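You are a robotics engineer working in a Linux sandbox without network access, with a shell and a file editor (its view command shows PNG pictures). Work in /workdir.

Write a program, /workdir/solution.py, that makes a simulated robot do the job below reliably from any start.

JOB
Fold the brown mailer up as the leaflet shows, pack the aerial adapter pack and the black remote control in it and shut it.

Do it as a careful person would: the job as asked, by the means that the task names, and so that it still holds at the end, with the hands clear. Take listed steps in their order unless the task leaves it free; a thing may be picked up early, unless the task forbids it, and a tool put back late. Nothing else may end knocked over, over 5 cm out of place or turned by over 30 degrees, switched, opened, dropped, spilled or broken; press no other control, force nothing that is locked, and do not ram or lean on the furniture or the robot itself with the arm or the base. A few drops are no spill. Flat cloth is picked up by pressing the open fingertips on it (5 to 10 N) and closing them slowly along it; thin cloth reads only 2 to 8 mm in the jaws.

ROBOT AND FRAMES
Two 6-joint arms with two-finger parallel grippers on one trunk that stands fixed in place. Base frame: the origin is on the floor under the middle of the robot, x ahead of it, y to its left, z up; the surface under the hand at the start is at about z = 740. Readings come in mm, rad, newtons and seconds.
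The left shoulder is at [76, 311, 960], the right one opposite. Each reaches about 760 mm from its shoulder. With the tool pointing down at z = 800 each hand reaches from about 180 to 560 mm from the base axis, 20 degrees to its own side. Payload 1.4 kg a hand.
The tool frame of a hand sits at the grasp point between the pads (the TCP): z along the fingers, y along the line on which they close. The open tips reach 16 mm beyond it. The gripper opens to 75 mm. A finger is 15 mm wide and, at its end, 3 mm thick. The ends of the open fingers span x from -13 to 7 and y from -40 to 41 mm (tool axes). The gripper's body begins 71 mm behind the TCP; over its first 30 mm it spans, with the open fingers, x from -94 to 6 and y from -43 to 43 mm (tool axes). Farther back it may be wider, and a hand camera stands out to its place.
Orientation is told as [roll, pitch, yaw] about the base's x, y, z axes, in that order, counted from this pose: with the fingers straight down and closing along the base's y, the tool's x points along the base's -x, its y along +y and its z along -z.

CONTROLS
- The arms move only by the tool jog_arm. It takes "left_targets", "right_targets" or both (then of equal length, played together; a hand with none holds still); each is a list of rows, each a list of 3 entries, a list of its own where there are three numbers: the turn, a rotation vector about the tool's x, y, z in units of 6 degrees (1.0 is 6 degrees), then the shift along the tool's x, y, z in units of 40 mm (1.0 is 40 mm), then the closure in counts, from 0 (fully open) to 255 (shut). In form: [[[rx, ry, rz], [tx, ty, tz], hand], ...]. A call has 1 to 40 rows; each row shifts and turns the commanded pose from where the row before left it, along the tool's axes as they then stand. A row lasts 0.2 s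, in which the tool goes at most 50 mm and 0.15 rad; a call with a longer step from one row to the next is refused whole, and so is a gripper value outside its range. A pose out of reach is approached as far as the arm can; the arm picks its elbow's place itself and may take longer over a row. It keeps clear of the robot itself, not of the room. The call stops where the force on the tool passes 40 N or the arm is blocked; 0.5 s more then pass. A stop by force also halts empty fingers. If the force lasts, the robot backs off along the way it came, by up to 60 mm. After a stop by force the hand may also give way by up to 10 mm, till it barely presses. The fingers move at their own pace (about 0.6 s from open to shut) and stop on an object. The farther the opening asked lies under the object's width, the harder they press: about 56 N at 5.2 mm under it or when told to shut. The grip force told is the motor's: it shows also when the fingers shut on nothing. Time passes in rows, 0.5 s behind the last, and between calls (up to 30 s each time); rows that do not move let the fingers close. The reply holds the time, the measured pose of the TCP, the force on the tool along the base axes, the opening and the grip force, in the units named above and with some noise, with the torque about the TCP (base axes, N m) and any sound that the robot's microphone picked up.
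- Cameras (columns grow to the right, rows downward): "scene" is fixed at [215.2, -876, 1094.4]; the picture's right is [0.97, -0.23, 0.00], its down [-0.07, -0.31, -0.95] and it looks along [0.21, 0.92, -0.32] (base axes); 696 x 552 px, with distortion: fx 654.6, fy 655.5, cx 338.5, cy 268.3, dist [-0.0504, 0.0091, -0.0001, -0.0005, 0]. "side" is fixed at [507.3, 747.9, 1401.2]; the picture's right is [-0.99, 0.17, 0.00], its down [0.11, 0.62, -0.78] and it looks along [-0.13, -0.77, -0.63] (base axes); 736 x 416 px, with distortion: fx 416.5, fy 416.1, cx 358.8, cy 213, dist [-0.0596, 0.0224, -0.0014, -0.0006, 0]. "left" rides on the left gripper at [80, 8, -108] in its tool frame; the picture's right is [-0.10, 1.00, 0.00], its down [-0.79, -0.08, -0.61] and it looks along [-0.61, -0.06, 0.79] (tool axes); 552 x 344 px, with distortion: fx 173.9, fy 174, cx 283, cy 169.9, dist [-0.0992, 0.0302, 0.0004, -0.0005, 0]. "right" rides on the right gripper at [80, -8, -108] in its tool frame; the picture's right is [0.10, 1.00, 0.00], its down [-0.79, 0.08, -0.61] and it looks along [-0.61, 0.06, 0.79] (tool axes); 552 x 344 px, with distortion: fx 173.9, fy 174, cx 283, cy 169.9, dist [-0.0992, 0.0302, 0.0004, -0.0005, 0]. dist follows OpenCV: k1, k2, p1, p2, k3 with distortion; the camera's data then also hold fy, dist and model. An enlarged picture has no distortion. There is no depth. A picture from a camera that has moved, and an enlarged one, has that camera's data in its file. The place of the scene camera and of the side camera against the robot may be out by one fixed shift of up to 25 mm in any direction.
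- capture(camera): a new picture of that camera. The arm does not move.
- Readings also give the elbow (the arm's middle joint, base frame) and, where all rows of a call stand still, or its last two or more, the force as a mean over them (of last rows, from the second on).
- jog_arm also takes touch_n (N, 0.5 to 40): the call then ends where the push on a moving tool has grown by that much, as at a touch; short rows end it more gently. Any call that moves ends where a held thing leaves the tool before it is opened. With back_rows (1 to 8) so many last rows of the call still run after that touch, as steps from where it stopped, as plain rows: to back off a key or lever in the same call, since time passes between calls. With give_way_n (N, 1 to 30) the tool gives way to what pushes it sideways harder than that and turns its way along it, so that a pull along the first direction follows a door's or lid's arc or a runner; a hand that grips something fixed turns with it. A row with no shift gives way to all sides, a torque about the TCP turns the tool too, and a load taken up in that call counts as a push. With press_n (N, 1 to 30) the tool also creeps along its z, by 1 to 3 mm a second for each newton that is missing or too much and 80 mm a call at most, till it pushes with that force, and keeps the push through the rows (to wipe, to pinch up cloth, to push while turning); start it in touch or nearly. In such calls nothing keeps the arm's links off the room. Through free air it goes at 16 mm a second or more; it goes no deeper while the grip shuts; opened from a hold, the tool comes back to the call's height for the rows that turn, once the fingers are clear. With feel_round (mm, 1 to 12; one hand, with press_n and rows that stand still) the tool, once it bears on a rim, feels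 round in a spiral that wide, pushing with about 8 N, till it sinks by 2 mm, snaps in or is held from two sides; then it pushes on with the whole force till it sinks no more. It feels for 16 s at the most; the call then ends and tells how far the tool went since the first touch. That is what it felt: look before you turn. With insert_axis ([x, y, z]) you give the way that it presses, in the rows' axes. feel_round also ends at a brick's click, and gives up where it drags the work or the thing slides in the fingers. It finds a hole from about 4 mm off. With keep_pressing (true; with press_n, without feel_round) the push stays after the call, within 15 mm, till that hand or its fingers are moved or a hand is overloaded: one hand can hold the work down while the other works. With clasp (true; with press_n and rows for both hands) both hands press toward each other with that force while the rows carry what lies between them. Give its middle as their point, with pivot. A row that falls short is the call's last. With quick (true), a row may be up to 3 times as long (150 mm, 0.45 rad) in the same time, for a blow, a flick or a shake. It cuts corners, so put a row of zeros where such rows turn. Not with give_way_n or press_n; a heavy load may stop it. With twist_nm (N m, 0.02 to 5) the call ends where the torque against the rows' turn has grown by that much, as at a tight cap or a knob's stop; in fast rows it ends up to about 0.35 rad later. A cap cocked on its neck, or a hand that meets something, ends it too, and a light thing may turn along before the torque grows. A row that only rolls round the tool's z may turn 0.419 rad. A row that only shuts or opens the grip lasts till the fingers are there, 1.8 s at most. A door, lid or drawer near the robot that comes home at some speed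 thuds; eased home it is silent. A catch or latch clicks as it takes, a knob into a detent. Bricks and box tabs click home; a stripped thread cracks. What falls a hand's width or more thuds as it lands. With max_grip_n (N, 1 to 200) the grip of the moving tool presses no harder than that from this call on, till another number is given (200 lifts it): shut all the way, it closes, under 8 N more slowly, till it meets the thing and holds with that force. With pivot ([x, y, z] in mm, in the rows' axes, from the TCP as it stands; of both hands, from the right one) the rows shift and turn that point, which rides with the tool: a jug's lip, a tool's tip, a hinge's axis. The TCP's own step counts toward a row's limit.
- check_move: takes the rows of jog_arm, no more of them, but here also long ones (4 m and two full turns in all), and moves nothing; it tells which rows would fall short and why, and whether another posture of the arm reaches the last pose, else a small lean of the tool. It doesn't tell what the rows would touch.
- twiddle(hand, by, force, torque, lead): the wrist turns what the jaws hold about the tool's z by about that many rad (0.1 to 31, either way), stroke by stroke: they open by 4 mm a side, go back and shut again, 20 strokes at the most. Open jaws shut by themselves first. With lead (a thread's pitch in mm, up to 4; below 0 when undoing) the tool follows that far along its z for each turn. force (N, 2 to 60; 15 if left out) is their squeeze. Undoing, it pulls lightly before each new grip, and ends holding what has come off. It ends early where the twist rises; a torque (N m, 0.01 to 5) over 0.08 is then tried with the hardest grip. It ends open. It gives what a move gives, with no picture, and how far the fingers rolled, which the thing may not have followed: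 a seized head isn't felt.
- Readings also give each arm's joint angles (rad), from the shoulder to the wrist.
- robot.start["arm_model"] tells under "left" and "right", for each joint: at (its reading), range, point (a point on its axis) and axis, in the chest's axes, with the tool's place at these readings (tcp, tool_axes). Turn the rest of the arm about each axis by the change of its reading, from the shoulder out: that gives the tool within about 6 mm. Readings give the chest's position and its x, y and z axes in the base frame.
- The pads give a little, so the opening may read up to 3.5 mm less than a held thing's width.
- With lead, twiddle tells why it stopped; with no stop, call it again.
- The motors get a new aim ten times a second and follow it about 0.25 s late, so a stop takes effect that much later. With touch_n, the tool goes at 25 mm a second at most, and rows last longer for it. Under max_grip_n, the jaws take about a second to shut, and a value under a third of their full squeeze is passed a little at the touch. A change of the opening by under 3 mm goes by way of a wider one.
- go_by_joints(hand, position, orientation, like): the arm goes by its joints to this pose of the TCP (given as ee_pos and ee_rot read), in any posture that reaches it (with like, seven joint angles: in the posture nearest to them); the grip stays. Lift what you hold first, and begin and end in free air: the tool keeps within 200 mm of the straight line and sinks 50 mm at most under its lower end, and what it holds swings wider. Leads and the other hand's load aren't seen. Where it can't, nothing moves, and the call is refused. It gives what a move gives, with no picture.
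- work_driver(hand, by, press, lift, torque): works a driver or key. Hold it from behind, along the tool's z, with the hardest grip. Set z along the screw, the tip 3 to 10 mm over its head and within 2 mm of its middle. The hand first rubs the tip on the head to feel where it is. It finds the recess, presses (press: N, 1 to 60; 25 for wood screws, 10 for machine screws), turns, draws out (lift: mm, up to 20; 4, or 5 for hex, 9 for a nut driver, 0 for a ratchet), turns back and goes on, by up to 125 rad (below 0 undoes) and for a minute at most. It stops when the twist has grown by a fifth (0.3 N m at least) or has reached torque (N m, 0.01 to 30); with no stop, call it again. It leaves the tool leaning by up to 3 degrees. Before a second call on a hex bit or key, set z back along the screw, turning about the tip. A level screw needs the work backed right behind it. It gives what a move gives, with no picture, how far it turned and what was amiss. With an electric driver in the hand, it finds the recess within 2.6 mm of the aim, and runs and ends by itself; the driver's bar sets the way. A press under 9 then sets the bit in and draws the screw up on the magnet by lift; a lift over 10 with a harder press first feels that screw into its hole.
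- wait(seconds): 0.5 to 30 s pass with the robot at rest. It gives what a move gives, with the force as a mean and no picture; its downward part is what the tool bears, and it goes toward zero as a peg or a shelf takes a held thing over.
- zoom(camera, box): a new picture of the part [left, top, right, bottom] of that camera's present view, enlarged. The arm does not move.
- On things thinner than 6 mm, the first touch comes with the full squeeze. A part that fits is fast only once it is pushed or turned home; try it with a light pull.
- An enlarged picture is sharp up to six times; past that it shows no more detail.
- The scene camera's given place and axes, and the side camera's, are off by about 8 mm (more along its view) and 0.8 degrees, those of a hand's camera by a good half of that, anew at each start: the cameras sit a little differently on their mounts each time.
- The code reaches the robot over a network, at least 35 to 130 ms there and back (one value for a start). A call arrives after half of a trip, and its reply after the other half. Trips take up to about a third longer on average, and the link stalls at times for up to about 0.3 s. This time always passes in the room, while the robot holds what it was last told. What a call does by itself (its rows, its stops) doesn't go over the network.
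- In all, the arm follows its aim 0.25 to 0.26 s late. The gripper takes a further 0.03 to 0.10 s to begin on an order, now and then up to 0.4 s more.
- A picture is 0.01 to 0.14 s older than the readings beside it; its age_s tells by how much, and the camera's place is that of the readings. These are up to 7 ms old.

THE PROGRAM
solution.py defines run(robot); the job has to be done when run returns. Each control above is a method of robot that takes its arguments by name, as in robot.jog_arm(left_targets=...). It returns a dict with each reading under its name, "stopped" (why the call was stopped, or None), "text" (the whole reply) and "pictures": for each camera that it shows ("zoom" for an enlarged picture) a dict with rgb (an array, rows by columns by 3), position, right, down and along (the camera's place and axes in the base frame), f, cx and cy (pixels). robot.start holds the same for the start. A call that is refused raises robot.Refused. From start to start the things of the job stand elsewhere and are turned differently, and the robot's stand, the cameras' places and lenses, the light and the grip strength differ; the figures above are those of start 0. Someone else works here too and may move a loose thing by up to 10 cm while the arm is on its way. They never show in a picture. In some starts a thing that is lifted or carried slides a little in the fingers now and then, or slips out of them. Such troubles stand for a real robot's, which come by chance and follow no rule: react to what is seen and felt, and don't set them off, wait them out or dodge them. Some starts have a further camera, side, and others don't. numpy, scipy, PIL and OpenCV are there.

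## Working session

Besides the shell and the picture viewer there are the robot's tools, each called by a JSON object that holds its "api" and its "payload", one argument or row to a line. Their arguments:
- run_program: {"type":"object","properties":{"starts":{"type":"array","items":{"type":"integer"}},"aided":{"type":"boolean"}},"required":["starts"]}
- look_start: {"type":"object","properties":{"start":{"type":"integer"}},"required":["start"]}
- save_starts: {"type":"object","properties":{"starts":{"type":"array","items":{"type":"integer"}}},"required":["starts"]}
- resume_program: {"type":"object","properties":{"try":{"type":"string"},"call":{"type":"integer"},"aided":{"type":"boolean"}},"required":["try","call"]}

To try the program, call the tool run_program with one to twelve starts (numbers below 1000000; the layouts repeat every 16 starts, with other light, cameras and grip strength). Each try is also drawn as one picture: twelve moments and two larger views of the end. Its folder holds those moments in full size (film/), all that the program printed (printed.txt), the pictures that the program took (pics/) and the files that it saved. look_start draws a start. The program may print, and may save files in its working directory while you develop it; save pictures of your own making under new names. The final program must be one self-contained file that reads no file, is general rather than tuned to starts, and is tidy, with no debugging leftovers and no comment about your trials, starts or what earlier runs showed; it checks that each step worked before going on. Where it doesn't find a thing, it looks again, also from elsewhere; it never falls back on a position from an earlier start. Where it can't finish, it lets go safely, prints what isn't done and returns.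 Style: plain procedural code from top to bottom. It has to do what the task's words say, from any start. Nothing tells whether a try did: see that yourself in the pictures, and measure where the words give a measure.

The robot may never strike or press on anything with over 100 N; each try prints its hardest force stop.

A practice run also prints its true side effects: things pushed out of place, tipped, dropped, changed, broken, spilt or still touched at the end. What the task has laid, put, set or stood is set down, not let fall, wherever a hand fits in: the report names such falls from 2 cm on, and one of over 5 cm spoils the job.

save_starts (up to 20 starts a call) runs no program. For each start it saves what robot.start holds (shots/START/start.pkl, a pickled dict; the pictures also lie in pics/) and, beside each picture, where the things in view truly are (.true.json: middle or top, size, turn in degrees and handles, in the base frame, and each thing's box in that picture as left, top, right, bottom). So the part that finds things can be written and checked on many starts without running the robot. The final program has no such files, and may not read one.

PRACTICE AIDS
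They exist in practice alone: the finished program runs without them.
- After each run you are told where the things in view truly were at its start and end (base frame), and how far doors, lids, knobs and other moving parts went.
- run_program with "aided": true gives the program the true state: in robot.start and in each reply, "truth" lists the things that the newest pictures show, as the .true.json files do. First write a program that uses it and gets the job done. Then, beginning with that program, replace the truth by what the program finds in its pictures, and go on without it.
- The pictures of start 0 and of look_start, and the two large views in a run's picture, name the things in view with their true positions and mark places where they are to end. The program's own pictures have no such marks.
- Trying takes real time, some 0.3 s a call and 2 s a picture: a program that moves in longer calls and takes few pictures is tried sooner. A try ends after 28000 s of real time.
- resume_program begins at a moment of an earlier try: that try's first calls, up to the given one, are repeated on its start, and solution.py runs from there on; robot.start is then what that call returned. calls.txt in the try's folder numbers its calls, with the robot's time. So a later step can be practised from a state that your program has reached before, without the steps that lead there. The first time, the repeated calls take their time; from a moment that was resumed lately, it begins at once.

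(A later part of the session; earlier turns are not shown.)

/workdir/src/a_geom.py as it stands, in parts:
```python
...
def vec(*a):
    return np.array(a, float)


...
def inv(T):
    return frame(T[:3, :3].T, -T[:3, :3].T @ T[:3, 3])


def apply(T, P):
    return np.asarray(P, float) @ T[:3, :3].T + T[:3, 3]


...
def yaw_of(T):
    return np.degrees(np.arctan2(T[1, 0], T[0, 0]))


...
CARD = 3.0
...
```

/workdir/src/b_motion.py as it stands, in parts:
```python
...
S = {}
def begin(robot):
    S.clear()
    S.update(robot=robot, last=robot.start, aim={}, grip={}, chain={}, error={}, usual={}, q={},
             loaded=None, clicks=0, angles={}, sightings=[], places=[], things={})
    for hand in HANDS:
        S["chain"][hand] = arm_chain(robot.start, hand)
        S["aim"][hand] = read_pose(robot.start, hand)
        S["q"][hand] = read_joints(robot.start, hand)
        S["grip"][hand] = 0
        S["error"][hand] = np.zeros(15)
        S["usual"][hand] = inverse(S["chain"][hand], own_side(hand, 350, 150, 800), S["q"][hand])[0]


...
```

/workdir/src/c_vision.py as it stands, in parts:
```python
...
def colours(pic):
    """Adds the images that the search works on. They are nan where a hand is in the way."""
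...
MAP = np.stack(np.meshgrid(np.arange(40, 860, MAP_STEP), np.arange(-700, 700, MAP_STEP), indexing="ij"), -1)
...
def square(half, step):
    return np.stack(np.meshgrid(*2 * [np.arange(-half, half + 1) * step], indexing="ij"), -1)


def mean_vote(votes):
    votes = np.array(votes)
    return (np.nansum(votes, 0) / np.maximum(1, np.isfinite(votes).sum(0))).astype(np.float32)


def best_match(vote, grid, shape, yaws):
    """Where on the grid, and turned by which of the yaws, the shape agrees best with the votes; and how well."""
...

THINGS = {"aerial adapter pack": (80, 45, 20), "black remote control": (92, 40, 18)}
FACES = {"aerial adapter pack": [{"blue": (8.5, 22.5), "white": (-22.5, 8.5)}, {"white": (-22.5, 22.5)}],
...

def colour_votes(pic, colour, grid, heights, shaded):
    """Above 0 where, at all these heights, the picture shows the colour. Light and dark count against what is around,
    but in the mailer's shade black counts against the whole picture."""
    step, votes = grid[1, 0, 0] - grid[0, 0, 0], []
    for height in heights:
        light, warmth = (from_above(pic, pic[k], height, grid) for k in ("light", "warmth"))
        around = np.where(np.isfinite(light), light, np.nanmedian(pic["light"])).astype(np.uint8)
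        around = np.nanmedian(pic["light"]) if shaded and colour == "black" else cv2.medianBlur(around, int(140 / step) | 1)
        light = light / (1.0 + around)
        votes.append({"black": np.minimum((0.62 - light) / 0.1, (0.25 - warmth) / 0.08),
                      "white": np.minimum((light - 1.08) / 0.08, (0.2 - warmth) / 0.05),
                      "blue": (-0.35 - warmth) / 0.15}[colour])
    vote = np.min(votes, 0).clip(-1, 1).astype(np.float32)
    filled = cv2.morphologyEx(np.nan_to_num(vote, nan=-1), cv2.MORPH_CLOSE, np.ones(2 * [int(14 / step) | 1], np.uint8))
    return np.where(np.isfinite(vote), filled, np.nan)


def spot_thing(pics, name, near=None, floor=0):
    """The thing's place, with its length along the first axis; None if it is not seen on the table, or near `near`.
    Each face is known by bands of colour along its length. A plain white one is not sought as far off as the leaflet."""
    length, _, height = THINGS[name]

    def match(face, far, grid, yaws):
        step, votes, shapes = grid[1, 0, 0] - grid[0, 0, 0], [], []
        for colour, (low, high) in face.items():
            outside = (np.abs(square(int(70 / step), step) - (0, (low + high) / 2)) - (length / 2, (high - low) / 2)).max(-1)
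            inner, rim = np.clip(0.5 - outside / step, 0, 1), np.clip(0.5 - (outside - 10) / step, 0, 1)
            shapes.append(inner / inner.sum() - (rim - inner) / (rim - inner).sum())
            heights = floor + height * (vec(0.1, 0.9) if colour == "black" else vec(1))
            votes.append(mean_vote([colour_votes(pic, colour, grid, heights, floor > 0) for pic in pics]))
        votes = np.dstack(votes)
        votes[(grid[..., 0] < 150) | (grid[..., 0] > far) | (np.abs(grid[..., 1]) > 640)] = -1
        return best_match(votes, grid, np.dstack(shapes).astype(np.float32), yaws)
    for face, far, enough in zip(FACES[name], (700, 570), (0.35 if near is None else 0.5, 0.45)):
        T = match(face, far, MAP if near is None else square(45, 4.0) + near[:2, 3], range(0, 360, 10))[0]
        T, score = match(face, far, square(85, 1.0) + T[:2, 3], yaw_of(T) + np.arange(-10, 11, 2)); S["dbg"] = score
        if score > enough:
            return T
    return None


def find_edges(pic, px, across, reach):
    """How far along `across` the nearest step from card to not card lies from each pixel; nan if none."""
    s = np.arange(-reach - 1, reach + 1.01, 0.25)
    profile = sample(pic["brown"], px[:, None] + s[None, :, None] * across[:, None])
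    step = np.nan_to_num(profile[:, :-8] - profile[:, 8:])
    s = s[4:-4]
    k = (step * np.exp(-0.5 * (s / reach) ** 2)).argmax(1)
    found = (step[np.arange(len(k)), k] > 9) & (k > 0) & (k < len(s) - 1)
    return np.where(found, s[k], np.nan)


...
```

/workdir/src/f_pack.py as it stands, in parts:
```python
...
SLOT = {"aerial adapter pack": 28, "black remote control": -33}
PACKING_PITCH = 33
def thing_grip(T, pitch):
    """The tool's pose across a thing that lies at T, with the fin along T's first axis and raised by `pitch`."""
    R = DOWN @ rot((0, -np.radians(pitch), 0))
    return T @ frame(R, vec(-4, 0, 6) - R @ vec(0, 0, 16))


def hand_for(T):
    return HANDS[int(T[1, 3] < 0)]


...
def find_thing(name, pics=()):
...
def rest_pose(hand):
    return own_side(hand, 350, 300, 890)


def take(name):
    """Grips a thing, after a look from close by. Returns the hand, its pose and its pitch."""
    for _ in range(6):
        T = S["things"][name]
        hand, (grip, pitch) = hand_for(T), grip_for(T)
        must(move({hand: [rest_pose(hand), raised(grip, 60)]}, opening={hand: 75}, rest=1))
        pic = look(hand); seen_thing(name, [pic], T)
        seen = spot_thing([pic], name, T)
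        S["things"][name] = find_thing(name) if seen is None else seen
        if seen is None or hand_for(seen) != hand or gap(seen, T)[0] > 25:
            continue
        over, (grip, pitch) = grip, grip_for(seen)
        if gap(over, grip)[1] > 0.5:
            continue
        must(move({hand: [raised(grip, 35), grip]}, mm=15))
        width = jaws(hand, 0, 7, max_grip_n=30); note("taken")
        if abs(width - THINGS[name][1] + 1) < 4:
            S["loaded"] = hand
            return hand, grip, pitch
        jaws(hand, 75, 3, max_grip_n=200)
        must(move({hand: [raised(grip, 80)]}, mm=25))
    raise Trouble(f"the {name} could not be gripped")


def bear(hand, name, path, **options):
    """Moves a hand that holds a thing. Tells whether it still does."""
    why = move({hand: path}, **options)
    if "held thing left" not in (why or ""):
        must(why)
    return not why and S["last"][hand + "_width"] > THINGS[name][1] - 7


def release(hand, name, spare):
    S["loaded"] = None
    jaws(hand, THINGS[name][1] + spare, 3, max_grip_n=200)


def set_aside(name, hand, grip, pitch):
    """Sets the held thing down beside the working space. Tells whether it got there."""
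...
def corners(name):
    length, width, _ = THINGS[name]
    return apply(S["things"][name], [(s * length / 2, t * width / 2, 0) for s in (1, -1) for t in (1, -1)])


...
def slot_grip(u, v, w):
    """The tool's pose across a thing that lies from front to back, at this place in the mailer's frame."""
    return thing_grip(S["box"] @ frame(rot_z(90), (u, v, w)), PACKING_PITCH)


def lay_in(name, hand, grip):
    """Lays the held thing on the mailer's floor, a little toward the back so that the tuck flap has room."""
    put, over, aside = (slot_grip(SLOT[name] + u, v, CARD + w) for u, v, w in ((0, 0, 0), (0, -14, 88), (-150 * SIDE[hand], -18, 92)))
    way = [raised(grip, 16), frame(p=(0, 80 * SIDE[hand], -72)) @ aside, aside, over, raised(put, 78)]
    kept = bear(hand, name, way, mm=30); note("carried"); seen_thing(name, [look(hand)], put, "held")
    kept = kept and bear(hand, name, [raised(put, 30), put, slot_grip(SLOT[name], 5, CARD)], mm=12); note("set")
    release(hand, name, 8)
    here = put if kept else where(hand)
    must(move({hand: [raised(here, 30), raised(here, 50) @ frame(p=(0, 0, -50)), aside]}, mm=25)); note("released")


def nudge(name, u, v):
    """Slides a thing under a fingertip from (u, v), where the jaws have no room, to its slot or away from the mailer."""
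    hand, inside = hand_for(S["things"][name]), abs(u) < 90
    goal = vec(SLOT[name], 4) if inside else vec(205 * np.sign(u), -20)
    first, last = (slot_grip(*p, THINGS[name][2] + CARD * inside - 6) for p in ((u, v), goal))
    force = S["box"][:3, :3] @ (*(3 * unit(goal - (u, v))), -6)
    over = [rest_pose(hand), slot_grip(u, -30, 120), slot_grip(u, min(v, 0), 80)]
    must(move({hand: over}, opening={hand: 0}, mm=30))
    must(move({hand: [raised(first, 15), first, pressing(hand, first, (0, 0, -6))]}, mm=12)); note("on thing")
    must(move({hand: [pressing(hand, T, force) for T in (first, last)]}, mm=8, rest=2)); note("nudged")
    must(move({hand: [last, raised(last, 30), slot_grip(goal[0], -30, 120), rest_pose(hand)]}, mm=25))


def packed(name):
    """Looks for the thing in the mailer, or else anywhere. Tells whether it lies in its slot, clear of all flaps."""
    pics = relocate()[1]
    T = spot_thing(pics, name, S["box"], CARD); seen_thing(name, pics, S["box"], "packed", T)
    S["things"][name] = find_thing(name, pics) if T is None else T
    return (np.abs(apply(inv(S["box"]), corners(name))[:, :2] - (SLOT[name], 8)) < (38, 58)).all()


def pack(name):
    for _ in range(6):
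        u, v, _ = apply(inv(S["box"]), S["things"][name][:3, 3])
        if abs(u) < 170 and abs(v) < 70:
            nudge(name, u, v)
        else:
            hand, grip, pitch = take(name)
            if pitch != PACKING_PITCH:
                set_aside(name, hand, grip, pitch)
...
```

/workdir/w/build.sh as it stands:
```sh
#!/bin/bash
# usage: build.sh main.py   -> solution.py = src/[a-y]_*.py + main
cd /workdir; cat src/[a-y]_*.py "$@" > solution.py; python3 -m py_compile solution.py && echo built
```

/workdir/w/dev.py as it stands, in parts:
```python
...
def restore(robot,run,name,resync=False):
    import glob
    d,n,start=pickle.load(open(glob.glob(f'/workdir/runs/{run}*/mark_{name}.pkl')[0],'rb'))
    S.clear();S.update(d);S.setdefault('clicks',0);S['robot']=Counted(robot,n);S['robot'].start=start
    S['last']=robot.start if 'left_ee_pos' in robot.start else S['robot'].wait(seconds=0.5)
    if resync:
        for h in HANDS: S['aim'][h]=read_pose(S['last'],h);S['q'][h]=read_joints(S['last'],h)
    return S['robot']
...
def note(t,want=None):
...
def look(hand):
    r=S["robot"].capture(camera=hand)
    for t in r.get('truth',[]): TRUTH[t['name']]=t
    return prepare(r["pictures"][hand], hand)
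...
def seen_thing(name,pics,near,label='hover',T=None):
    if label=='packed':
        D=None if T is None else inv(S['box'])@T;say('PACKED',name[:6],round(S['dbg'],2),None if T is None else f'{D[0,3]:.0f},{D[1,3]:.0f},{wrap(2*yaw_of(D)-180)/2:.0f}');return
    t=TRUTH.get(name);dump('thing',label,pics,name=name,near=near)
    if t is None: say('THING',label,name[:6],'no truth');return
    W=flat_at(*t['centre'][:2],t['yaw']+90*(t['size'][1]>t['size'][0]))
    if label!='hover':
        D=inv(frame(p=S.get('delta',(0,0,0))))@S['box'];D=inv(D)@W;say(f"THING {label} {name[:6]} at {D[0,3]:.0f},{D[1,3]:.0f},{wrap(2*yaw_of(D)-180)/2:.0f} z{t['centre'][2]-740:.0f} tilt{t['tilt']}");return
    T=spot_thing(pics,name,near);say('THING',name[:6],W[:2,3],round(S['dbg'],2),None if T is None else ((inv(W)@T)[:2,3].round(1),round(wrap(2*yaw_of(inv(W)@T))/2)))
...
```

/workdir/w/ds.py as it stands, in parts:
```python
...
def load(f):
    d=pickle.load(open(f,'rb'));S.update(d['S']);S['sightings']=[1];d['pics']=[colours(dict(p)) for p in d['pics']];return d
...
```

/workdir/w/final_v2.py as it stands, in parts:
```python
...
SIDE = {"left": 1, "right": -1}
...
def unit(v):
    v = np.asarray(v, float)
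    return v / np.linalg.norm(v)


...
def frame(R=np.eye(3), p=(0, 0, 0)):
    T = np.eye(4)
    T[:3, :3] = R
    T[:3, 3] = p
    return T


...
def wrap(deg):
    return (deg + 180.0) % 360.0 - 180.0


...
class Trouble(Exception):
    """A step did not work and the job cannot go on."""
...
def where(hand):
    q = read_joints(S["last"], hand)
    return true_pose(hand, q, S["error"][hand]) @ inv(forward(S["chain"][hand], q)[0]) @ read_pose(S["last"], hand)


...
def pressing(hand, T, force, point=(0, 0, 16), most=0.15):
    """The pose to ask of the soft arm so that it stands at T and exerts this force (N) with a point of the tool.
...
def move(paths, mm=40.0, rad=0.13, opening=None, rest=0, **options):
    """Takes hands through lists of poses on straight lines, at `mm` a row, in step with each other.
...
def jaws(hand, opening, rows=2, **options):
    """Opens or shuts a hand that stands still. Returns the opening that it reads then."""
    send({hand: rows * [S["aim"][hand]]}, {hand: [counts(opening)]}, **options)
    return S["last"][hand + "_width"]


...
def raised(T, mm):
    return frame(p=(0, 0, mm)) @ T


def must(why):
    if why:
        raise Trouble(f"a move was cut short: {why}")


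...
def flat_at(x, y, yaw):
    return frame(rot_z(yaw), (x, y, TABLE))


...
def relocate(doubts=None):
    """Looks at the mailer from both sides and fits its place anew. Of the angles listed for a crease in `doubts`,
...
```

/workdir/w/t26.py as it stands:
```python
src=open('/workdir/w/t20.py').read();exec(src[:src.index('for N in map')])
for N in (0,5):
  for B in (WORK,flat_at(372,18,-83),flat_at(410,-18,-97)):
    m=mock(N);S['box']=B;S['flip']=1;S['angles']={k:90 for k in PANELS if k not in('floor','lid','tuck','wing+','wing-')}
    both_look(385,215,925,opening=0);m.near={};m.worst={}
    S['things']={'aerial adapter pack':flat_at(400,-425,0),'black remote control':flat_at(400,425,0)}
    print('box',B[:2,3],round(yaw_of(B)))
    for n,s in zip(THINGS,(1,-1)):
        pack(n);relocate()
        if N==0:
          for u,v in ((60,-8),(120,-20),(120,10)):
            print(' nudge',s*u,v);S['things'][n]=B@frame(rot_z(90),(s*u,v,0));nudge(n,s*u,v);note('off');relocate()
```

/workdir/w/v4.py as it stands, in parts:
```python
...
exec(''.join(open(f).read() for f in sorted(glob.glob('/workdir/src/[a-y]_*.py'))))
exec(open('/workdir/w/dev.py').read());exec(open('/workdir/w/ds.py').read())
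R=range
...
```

View /workdir/w/m.png

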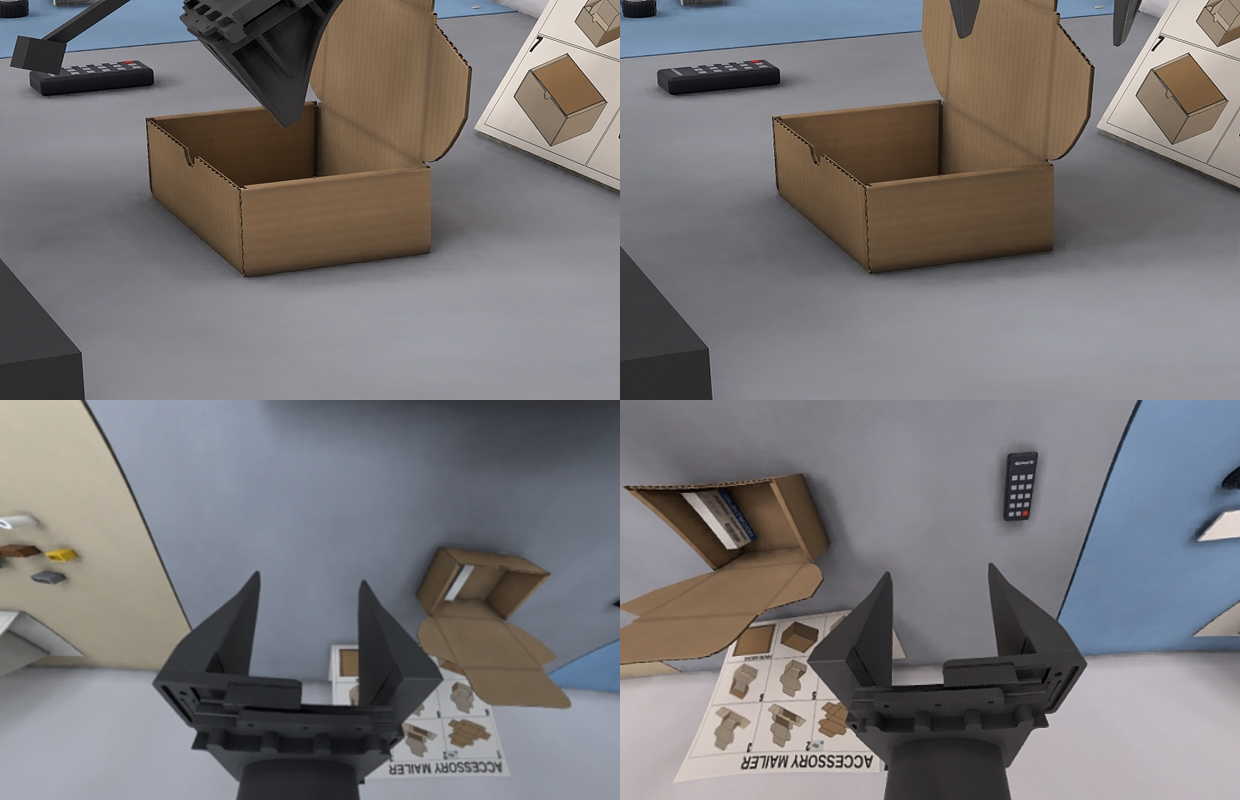

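```bash
cd /workdir && python3 - <<'E'
p='src/c_vision.py';s=open(p).read()
a=s.index('THINGS = {');b=s.index('def colour_votes')
s=s[:a]+'''# The ways in which each thing can lie, the usual one first: its length, width and height then, and the bands of colour
# that run along its top.
THINGS = {"aerial adapter pack": [((80, 45, 20), {"blue": (8.5, 22.5), "white": (-22.5, 8.5)}),
                                  ((80, 45, 20), {"white": (-22.5, 22.5)}), ((80, 20, 45), {"white": (-10, 10)})],
          "black remote control": [((92, 40, 18), {"black": (-20, 20)}), ((92, 18, 40), {"black": (-9, 9)})]}


'''+s[b:]
a=s.index('def spot_thing');b=s.index('def find_edges')
s=s[:a]+'''def match_top(pics, size, bands, floor, far, grid, yaws):
    """Where on the grid, short of x = far, a thing of this size and with these bands agrees best with the pictures."""
    step, votes, shapes = grid[1, 0, 0] - grid[0, 0, 0], [], []
    for colour, (low, high) in bands.items():
        outside = (np.abs(square(int(70 / step), step) - (0, (low + high) / 2)) - (size[0] / 2, (high - low) / 2)).max(-1)
        inner, rim = np.clip(0.5 - outside / step, 0, 1), np.clip(0.5 - (outside - 10) / step, 0, 1)
        shapes.append(inner / inner.sum() - (rim - inner) / (rim - inner).sum())
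        heights = floor + size[2] * (vec(0.1, 0.9) if colour == "black" else vec(1))
        votes.append(mean_vote([colour_votes(pic, colour, grid, heights, floor > 0) for pic in pics]))
    votes = np.dstack(votes)
    votes[(grid[..., 0] < 150) | (grid[..., 0] > far) | (np.abs(grid[..., 1]) > 640)] = -1
    return best_match(votes, grid, np.dstack(shapes).astype(np.float32), yaws)


def spot_thing(pics, name, near=None, floor=0):
    """The thing's place, with its length along the first axis; None if it is not seen on the table, or near `near`.
    Its size as it lies goes to S["size"]. It can only have tumbled over once it was carried, and short of the leaflet."""
    best, enough = None, 0.35 if near is None else 0.5
    for i, (size, bands) in enumerate(THINGS[name][:None if name in S["carried"] else 1]):
        shape = (pics, size, bands, floor, 570 if i else 700)
        T = match_top(*shape, MAP if near is None else square(45, 4.0) + near[:2, 3], range(0, 360, 10))[0]
        T, score = match_top(*shape, square(85, 1.0) + T[:2, 3], yaw_of(T) + np.arange(-10, 11, 2)); S["dbg"] = [*(S["dbg"] if i else []), round(float(score), 2)]
        if score > (max(enough, 0.45) if i else enough):
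            best, enough, S["size"][name] = T, score + 0.05, size
    return best


'''+s[b:]
open(p,'w').write(s)
p='src/b_motion.py';s=open(p).read()
s=s.replace("places=[], things={})","places=[], things={}, size={}, carried=set())")
open(p,'w').write(s)
p='src/f_pack.py';s=open(p).read()
s=s.replace('THINGS[name]','S["size"][name]')
s=s.replace('''            S["loaded"] = hand
''','''            S["loaded"] = hand
            S["carried"].add(name)
''')
open(p,'w').write(s)
p='w/dev.py';s=open(p).read()
s=s.replace("round(S['dbg'],2)","S['dbg']").replace("S.setdefault('clicks',0);","S.setdefault('clicks',0);S.setdefault('carried',set());S.setdefault('size',{n:f[0][0] for n,f in THINGS.items()});")
open(p,'w').write(s)
E
sed -i "s/THINGS\[name\]\[1\]/S['size'][name][1]/" w/f5.py
cat > w/t25.py <<'E'
import pickle,sys,glob
from multiprocessing import Pool
for f in sorted(glob.glob('/workdir/src/[a-y]_*.py')): exec(open(f).read())
A,R=THINGS
def one(a):
    f,kind=a
    d=pickle.load(open(f,'rb'));S.update(d['S']);S.update(sightings=[1],size={},carried=set(THINGS))
    pics=[colours(p) for p in d['pics']];o=[]
    jobs={'hover':lambda:[(d['name'],d['near'],0)],'packedA':lambda:[(A,d['box'],CARD)],'packedR':lambda:[(R,d['box'],CARD)],'absent':lambda:[(n,d['box'],CARD) for n in THINGS],
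      'any':lambda:[(n,None,0) for n in THINGS],'hidden':lambda:[(n,None,0) for n in THINGS],'drop':lambda:[(A,d['box'],CARD),(A,None,0)]}[kind]()
    for n,near,floor in jobs:
        T=spot_thing(pics,n,near,floor);D=None if T is None else inv(d['box'])@T
        o.append((kind,n[:3],f.split('runs/')[1],S['dbg'],None if T is None else (round(D[0,3]),round(D[1,3]),S['size'][n][1])))
    return o
G=lambda p:sorted(f for r in('094','086') for f in glob.glob(f'/workdir/runs/{r}*/{p}'))
jobs=[(f,'hover') for f in G('d_thing*hover*')]+[(f,'absent') for f in G('d_box_1[01]_fold_sides*')]+[(f,'any') for f in G('d_box_1[01]_fold_sides*')+G('d_survey*')]+[(f,'hidden') for f in G('d_box*shut*')]
for d in G(''):
    p=sorted(glob.glob(d+'d_box*packed*'));jobs+=[(p[0],'packedA'),(p[-1],'packedR'),(p[-1],'packedA')]
jobs+=[(f,'drop') for r in('096','099') for f in glob.glob(f'/workdir/runs/{r}*/d_box*packed*')]
with Pool(4) as p: out=[x for o in p.map(one,jobs) for x in o]
for k in sorted({o[:2] for o in out}):
    rows=[o for o in out if o[:2]==k];sc=np.array([o[3] for o in rows])
    print(k,len(rows),'min',sc.min(0),'max',sc.max(0),'margin',(sc[:,0]-sc[:,1:].max(1)).min().round(2),'found',sum(o[4] is not None for o in rows))
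    for o in rows:
        if k[0]=='drop' or (o[4] and (k[0] in('absent','hidden') or max(o[3][1:])>o[3][0])): print('    ',*o[2:])
E
time python3 w/t25.py 2>&1 | cut -c1-130 | head -70
```

```text
('absent', 'aer') 22 min [0.12 0.21 0.25] max [0.21 0.51 0.52] margin -0.39 found 2
     086_start25/d_box_10_fold_sides.pkl [0.12, 0.51, 0.35] (181, 73, 45)
     094_start33/d_box_10_fold_sides.pkl [0.21, 0.3, 0.52] (-11, -148, 20)
('absent', 'bla') 22 min [0.2  0.27] max [0.36 0.45] margin -0.11 found 0
('any', 'aer') 44 min [0.56 0.46 0.37] max [0.85 0.88 0.7 ] margin -0.16 found 44
     086_start16/d_box_10_fold_sides.pkl [0.82, 0.87, 0.64] (425, 3, 45)
     086_start19/d_box_10_fold_sides.pkl [0.81, 0.87, 0.62] (449, 32, 45)
     086_start19/d_box_11_fold_sides.pkl [0.82, 0.87, 0.62] (445, 36, 45)
     086_start20/d_box_10_fold_sides.pkl [0.83, 0.87, 0.64] (422, 10, 45)
     086_start22/d_box_11_fold_sides.pkl [0.82, 0.88, 0.64] (429, 9, 45)
     086_start23/d_box_10_fold_sides.pkl [0.84, 0.86, 0.63] (423, 5, 45)
     086_start25/d_box_10_fold_sides.pkl [0.78, 0.84, 0.64] (413, 10, 45)
     086_start25/d_box_11_fold_sides.pkl [0.78, 0.84, 0.65] (410, 11, 45)
     086_start27/d_box_10_fold_sides.pkl [0.84, 0.85, 0.63] (416, 13, 45)
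     086_start28/d_box_10_fold_sides.pkl [0.8, 0.86, 0.61] (440, 32, 45)
     086_start45/d_box_10_fold_sides.pkl [0.84, 0.85, 0.63] (424, 9, 45)
     086_start47/d_box_10_fold_sides.pkl [0.83, 0.87, 0.63] (415, 3, 45)
     094_start32/d_box_10_fold_sides.pkl [0.81, 0.88, 0.63] (427, 5, 45)
     094_start33/d_box_10_fold_sides.pkl [0.79, 0.87, 0.64] (418, 11, 45)
     094_start34/d_box_10_fold_sides.pkl [0.82, 0.88, 0.63] (414, 7, 45)
     094_start38/d_box_10_fold_sides.pkl [0.83, 0.85, 0.62] (425, 0, 45)
     094_start39/d_box_10_fold_sides.pkl [0.83, 0.84, 0.62] (424, 7, 45)
     094_start40/d_box_10_fold_sides.pkl [0.81, 0.88, 0.64] (423, 1, 45)
     094_start42/d_box_10_fold_sides.pkl [0.8, 0.87, 0.62] (418, 6, 45)
     094_start43/d_box_10_fold_sides.pkl [0.84, 0.86, 0.64] (416, 12, 45)
     086_start16/d_survey_01_.pkl [0.57, 0.71, 0.38] (-425, 199, 45)
     086_start19/d_survey_01_.pkl [0.68, 0.74, 0.56] (-324, 139, 45)
     086_start20/d_survey_01_.pkl [0.72, 0.75, 0.66] (251, 135, 45)
     086_start22/d_survey_01_.pkl [0.79, 0.82, 0.67] (39, 426, 45)
     086_start23/d_survey_01_.pkl [0.7, 0.77, 0.47] (221, 162, 45)
     086_start27/d_survey_01_.pkl [0.56, 0.46, 0.61] (26, 388, 20)
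     086_start28/d_survey_01_.pkl [0.73, 0.83, 0.55] (231, 269, 45)
     086_start45/d_survey_01_.pkl [0.7, 0.71, 0.6] (356, 75, 45)
     086_start47/d_survey_01_.pkl [0.83, 0.85, 0.61] (396, -32, 45)
     094_start32/d_survey_01_.pkl [0.59, 0.73, 0.37] (-425, 199, 45)
     094_start33/d_survey_01_.pkl [0.74, 0.8, 0.53] (210, -166, 45)
     094_start34/d_survey_01_.pkl [0.78, 0.86, 0.68] (349, -109, 45)
     094_start35/d_survey_01_.pkl [0.66, 0.72, 0.55] (-323, 139, 45)
     094_start36/d_survey_01_.pkl [0.73, 0.74, 0.66] (251, 135, 45)
     094_start37/d_survey_01_.pkl [0.8, 0.81, 0.57] (-166, 420, 45)
     094_start39/d_survey_01_.pkl [0.64, 0.7, 0.44] (221, 161, 45)
     094_start40/d_survey_01_.pkl [0.57, 0.73, 0.39] (-25, -298, 45)
     094_start42/d_survey_01_.pkl [0.74, 0.8, 0.62] (244, -188, 45)
('any', 'bla') 44 min [0.58 0.28] max [0.97 0.71] margin 0.17 found 44
('drop', 'aer') 4 min [0.15 0.3  0.36] max [0.24 0.55 0.89] margin -0.65 found 4
     096_start32/d_box_13_packed.pkl [0.15, 0.53, 0.36] (135, -41, 45)
     096_start32/d_box_13_packed.pkl [0.24, 0.55, 0.4] (135, -42, 45)
     099_start32/d_box_13_packed.pkl [0.16, 0.3, 0.8] (55, -13, 20)
     099_start32/d_box_13_packed.pkl [0.24, 0.36, 0.89] (54, -12, 20)
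('hidden', 'aer') 22 min [0.18 0.27 0.28] max [0.34 0.32 0.51] margin -0.31 found 2
     094_start33/d_box_17_shut.pkl [0.2, 0.28, 0.47] (7, -206, 20)
     094_start35/d_box_16_shut.pkl [0.2, 0.3, 0.51] (42, -204, 20)
('hidden', 'bla') 22 min [0.26 0.28] max [0.27 0.39] margin -0.13 found 0
('hover', 'aer') 40 min [0.76 0.19 0.45] max [0.88 0.85 0.73] margin -0.06 found 40
     086_start16/d_thing_02_hover.pkl [0.8, 0.85, 0.56] (-424, 199, 45)
     086_start16/d_thing_11_hover.pkl [0.79, 0.83, 0.59] (431, -7, 45)
     086_start19/d_thing_12_hover.pkl [0.82, 0.85, 0.56] (452, 25, 45)
     086_start22/d_thing_02_hover.pkl [0.83, 0.85, 0.6] (40, 426, 45)
     086_start22/d_thing_13_hover.pkl [0.82, 0.84, 0.57] (427, -10, 45)
     086_start23/d_thing_11_hover.pkl [0.83, 0.85, 0.58] (429, -8, 45)
     086_start28/d_thing_11_hover.pkl [0.82, 0.85, 0.56] (446, 19, 45)
     086_start45/d_thing_02_hover.pkl [0.82, 0.83, 0.56] (358, 74, 45)
     086_start47/d_thing_02_hover.pkl [0.82, 0.83, 0.55] (398, -34, 45)
     094_start32/d_thing_02_hover.pkl [0.77, 0.83, 0.7] (-426, 201, 45)
     094_start32/d_thing_11_hover.pkl [0.76, 0.81, 0.61] (431, -10, 45)
     094_start33/d_thing_02_hover.pkl [0.83, 0.85, 0.58] (212, -163, 45)
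     094_start34/d_thing_02_hover.pkl [0.82, 0.83, 0.57] (349, -105, 45)
     094_start34/d_thing_11_hover.pkl [0.77, 0.82, 0.58] (417, -1, 45)
     094_start35/d_thing_10_hover.pkl [0.83, 0.85, 0.55] (453, 22, 45)
     094_start38/d_thing_02_hover.pkl [0.83, 0.85, 0.58] (39, 427, 45)
real	2m29.372s
user	4m26.630s
sys	0m19.200s
```

```bash
cd /workdir && python3 - <<'E'
p='src/c_vision.py';s=open(p).read()
s=s.replace("if score > (max(enough, 0.45) if i else enough):","if score > max(enough, (0.35, 0.48, 0.58)[i]):")
open(p,'w').write(s)
p='src/f_pack.py';s=open(p).read()
s=s.replace('''    S["things"][name] = find_thing(name, pics) if T is None else T
''','''    inside = T is not None and (np.abs(apply(inv(S["box"]), T[:3, 3])[:2]) < (85, 55)).all()
    S["things"][name] = T if inside else find_thing(name, pics)
''')
open(p,'w').write(s)
E
python3 w/t25.py 2>&1 | grep -E "^\('(hover|packed)|packed.pkl.*, (20|18)\)|hover.pkl.*, (20|18)\)" | cut -c1-130; w/build.sh w/dev.py w/f5.py
```

```text
     099_start32/d_box_13_packed.pkl [0.16, 0.3, 0.8] (55, -13, 20)
     099_start32/d_box_13_packed.pkl [0.24, 0.36, 0.89] (54, -12, 20)
('hover', 'aer') 40 min [0.76 0.19 0.45] max [0.88 0.85 0.73] margin -0.06 found 40
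('hover', 'bla') 52 min [0.73 0.35] max [0.97 0.66] margin 0.22 found 52
('packedA', 'aer') 44 min [0.66 0.79 0.3 ] max [0.8  0.89 0.58] margin -0.2 found 44
('packedR', 'bla') 22 min [0.61 0.27] max [0.76 0.46] margin 0.21 found 22
built
```

{"api": "resume_program", "payload": {
  "try": "094_start32",
  "call": 192,
  "aided": true
}}

```text
start 32: the program ran to its end; ended at 773 s after 160 calls; force stops 0; side effects: kit adapter was dropped, not set down; aerial adapter pack was let fall 6 cm into its place; picture: runs/100_start32/film.png
truly, at the start (base frame, mm): brown mailer middle [388.0, 44.0, 741.0], turned 121.0 degrees; aerial adapter pack middle [436.0, -421.0, 750.0], turned 39.0 degrees; brown mailer inside top [385.0, 42.0, 743.0], turned 121.0 degrees; black remote control middle [423.0, 341.0, 749.0], turned -9.0 degrees; brown mailer right outer wall middle [324.0, 151.0, 741.0], turned to -0.0 degrees (shut 90.0, open 0.0); brown mailer right wall top middle [306.0, 181.0, 741.0], turned to 0.0 degrees (shut 90.0, open 0.0); brown mailer right back ear middle [255.0, 98.0, 741.0], turned to 0.0 degrees (shut 90.0, open 0.0); brown mailer right inner wall middle [289.0, 211.0, 741.0], turned to 0.0 degrees (shut 90.0, open 0.0); brown mailer right front ear middle [404.0, 187.0, 741.0], turned to -0.0 degrees (shut 90.0, open 0.0); brown mailer back wall middle [313.0, -1.0, 741.0], turned to -0.0 degrees (shut 90.0, open 0.0); brown mailer right lid wing middle [184.0, 45.0, 741.0], turned to 0.0 degrees (shut 90.0, open 0.0); brown mailer front wall middle [464.0, 89.0, 741.0], turned to 0.0 degrees (shut 90.0, open 0.0); brown mailer lid middle [238.0, -45.0, 741.0], turned to -0.0 degrees (shut 90.0, open 0.0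); brown mailer left back ear middle [373.0, -99.0, 741.0], turned to 0.0 degrees (shut 90.0, open 0.0); brown mailer left outer wall middle [452.0, -63.0, 741.0], turned to -0.0 degrees (shut 90.0, open 0.0); brown mailer left front ear middle [522.0, -10.0, 741.0], turned to -0.0 degrees (shut 90.0, open 0.0)
truly, at the end (base frame, mm): brown mailer middle [435.0, 19.0, 741.0], turned -84.0 degrees; aerial adapter pack middle [424.0, -11.0, 753.0], turned 7.0 degrees; brown mailer inside top [439.0, 20.0, 743.0], turned -84.0 degrees; black remote control middle [436.0, 54.0, 752.0], turned -85.0 degrees; brown mailer left wall top middle [426.0, 109.0, 805.0], turned to 89.8 degrees (shut 90.0, open 0.0); brown mailer left lid wing middle [428.0, 96.0, 790.0], turned to 103.3 degrees (shut 90.0, open 0.0); brown mailer left outer wall middle [425.0, 112.0, 773.0], turned to 89.6 degrees (shut 90.0, open 0.0); brown mailer left inner wall middle [426.0, 105.0, 774.0], turned to 89.6 degrees (shut 90.0, open 0.0); brown mailer left back ear middle [458.0, 112.0, 772.0], turned to 89.5 degrees (shut 90.0, open 0.0); brown mailer right wall top middle [445.0, -70.0, 805.0], turned to 89.4 degrees (shut 90.0, open 0.0); brown mailer right outer wall middle [445.0, -74.0, 773.0], turned to 89.5 degrees (shut 90.0, open 0.0); brown mailer right lid wing middle [444.0, -57.0, 790.0], turned to 103.1 degrees (shut 90.0, open 0.0); brown mailer right inner wall middle [445.0, -66.0, 774.0], turned to 90.0 degrees (shut 90.0, open 0.0); brown mailer lid middle [439.0, 20.0, 812.0], turned to 83.7 degrees (shut 90.0, open 0.0); brown mailer right back ear middle [477.0, -67.0, 772.0], turned to 89.5 degrees (shut 90.0, open 0.0); brown mailer tuck flap middle [384.0, 14.0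, 792.0], turned to 94.3 degrees (shut 90.0, open 0.0)
truly, parts that move: brown mailer right outer wall turns from 90 (shut) to 0 (open) degrees: -0 at the start, -0 to 89.5 on the way, 89.5 at the end; brown mailer right wall top turns from 90 (shut) to 0 (open) degrees: 0 at the start, 0 to 89.4 on the way, 89.4 at the end; brown mailer right back ear turns from 90 (shut) to 0 (open) degrees: 0 at the start, 0 to 89.5 on the way, 89.5 at the end; brown mailer right inner wall turns from 90 (shut) to 0 (open) degrees: 0 at the start, 0 to 90 on the way, 90 at the end; brown mailer right front ear turns from 90 (shut) to 0 (open) degrees: -0 at the start, -0 to -0 on the way, -0 at the end; brown mailer back wall turns from 90 (shut) to 0 (open) degrees: -0 at the start, -0 to 88.2 on the way, 88.2 at the end; brown mailer right lid wing turns from 90 (shut) to 0 (open) degrees: 0 at the start, 0 to 172 on the way, 103.1 at the end; brown mailer front wall turns from 90 (shut) to 0 (open) degrees: 0 at the start, 0 to 89.5 on the way, 89.3 at the end
```

```bash
cd /workdir && grep -E "DROPPED|TELL|PACKED|EXC|nudged|on thing|DONE|stop:" runs/100*/log.txt | cut -c1-160
```

```text
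DROPPED 62 -15
TELL aerial at 62,-17,-1 z25 tilt90
PACKED aerial [0.15, 0.3, 0.77] 58,-11,-1
TELL aerial at 58,-12,-1 z25 tilt90
PACKED? False at 58,-11
on thing t=489 R[64 -15 50]F[-1 -1 9]w0g44 off-1,0,0,z0,t0 
nudged t=492 R[30 3 51]F[3 -1 5]w0g44 off-32,20,0,z0,t0 
PACKED aerial [0.25, 0.43, 0.82] 57,-12,-1
TELL aerial at 58,-12,-1 z25 tilt90
PACKED? False at 57,-12
on thing t=506 off-0,1,0,z0,t0 
nudged t=509 R[29 2 53]F[1 -2 6]w0g43 off-25,19,0,z0,t0 
PACKED aerial [0.24, 0.45, 0.8] 57,-12,-1
TELL aerial at 57,-12,-2 z25 tilt90
PACKED? False at 57,-12
on thing t=524 R[64 -15 51]F[-1 0 7]w0g44 off-1,1,0,z0,t0 
nudged t=526 R[32 4 52]F[4 -1 5]w0g43 off-29,21,0,z0,t0 
PACKED aerial [0.22, 0.38, 0.81] 57,-10,-1
TELL aerial at 56,-12,-2 z25 tilt90
PACKED? False at 57,-10
on thing t=540 L[58 -16 50]F[1 0 9]w0g43 R[301 -73 173]F[0 1 0]w0g43 off-1,1,0,z0,t0 
nudged t=543 L[-6 -24 23]F[0 -1 0]w0g43 off-1,1,0,z0,t0 
PACKED aerial [0.28, 0.77, 0.43] 25,-10,1
TELL aerial at 26,-12,1 z13 tilt180
PACKED? False at 25,-10
on thing t=557 L[26 -15 25]F[0 -1 11]w0g43 off-1,1,0,z0,t0 
nudged t=559 L[29 3 26]F[-1 -2 6]w0g44 off1,16,0,z0,t0 
PACKED aerial [0.27, 0.75, 0.43] 25,-10,1
TELL aerial at 26,-12,1 z13 tilt180
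PACKED? True at 25,-10
DROPPED -100 -15
TELL black  at -124,-19,-7 z9 tilt0
PACKED black  [0.33, 0.39] None
TELL black  at -125,-19,-7 z9 tilt0
PACKED? False at -126,-17
on thing t=619 L[-124 -23  20]F[-1 -1 7]w0g43 off0,1,-0,z0,t0 
nudged t=622 L[-212 -23  19]F[2 1 8]w0g43 off0,1,-0,z0,t0 
PACKED black  [0.33, 0.39] None
TELL black  at -209,-19,-7 z9 tilt0
PACKED? False at -209,-19
PACKED black  [0.74, 0.39] -30,6,-0
TELL black  at -33,5,-0 z12 tilt0
PACKED? True at -30,6
DONE
TELL aerial at 28,-14,1 z13 tilt180
TELL black  at -36,5,-1 z12 tilt0
```

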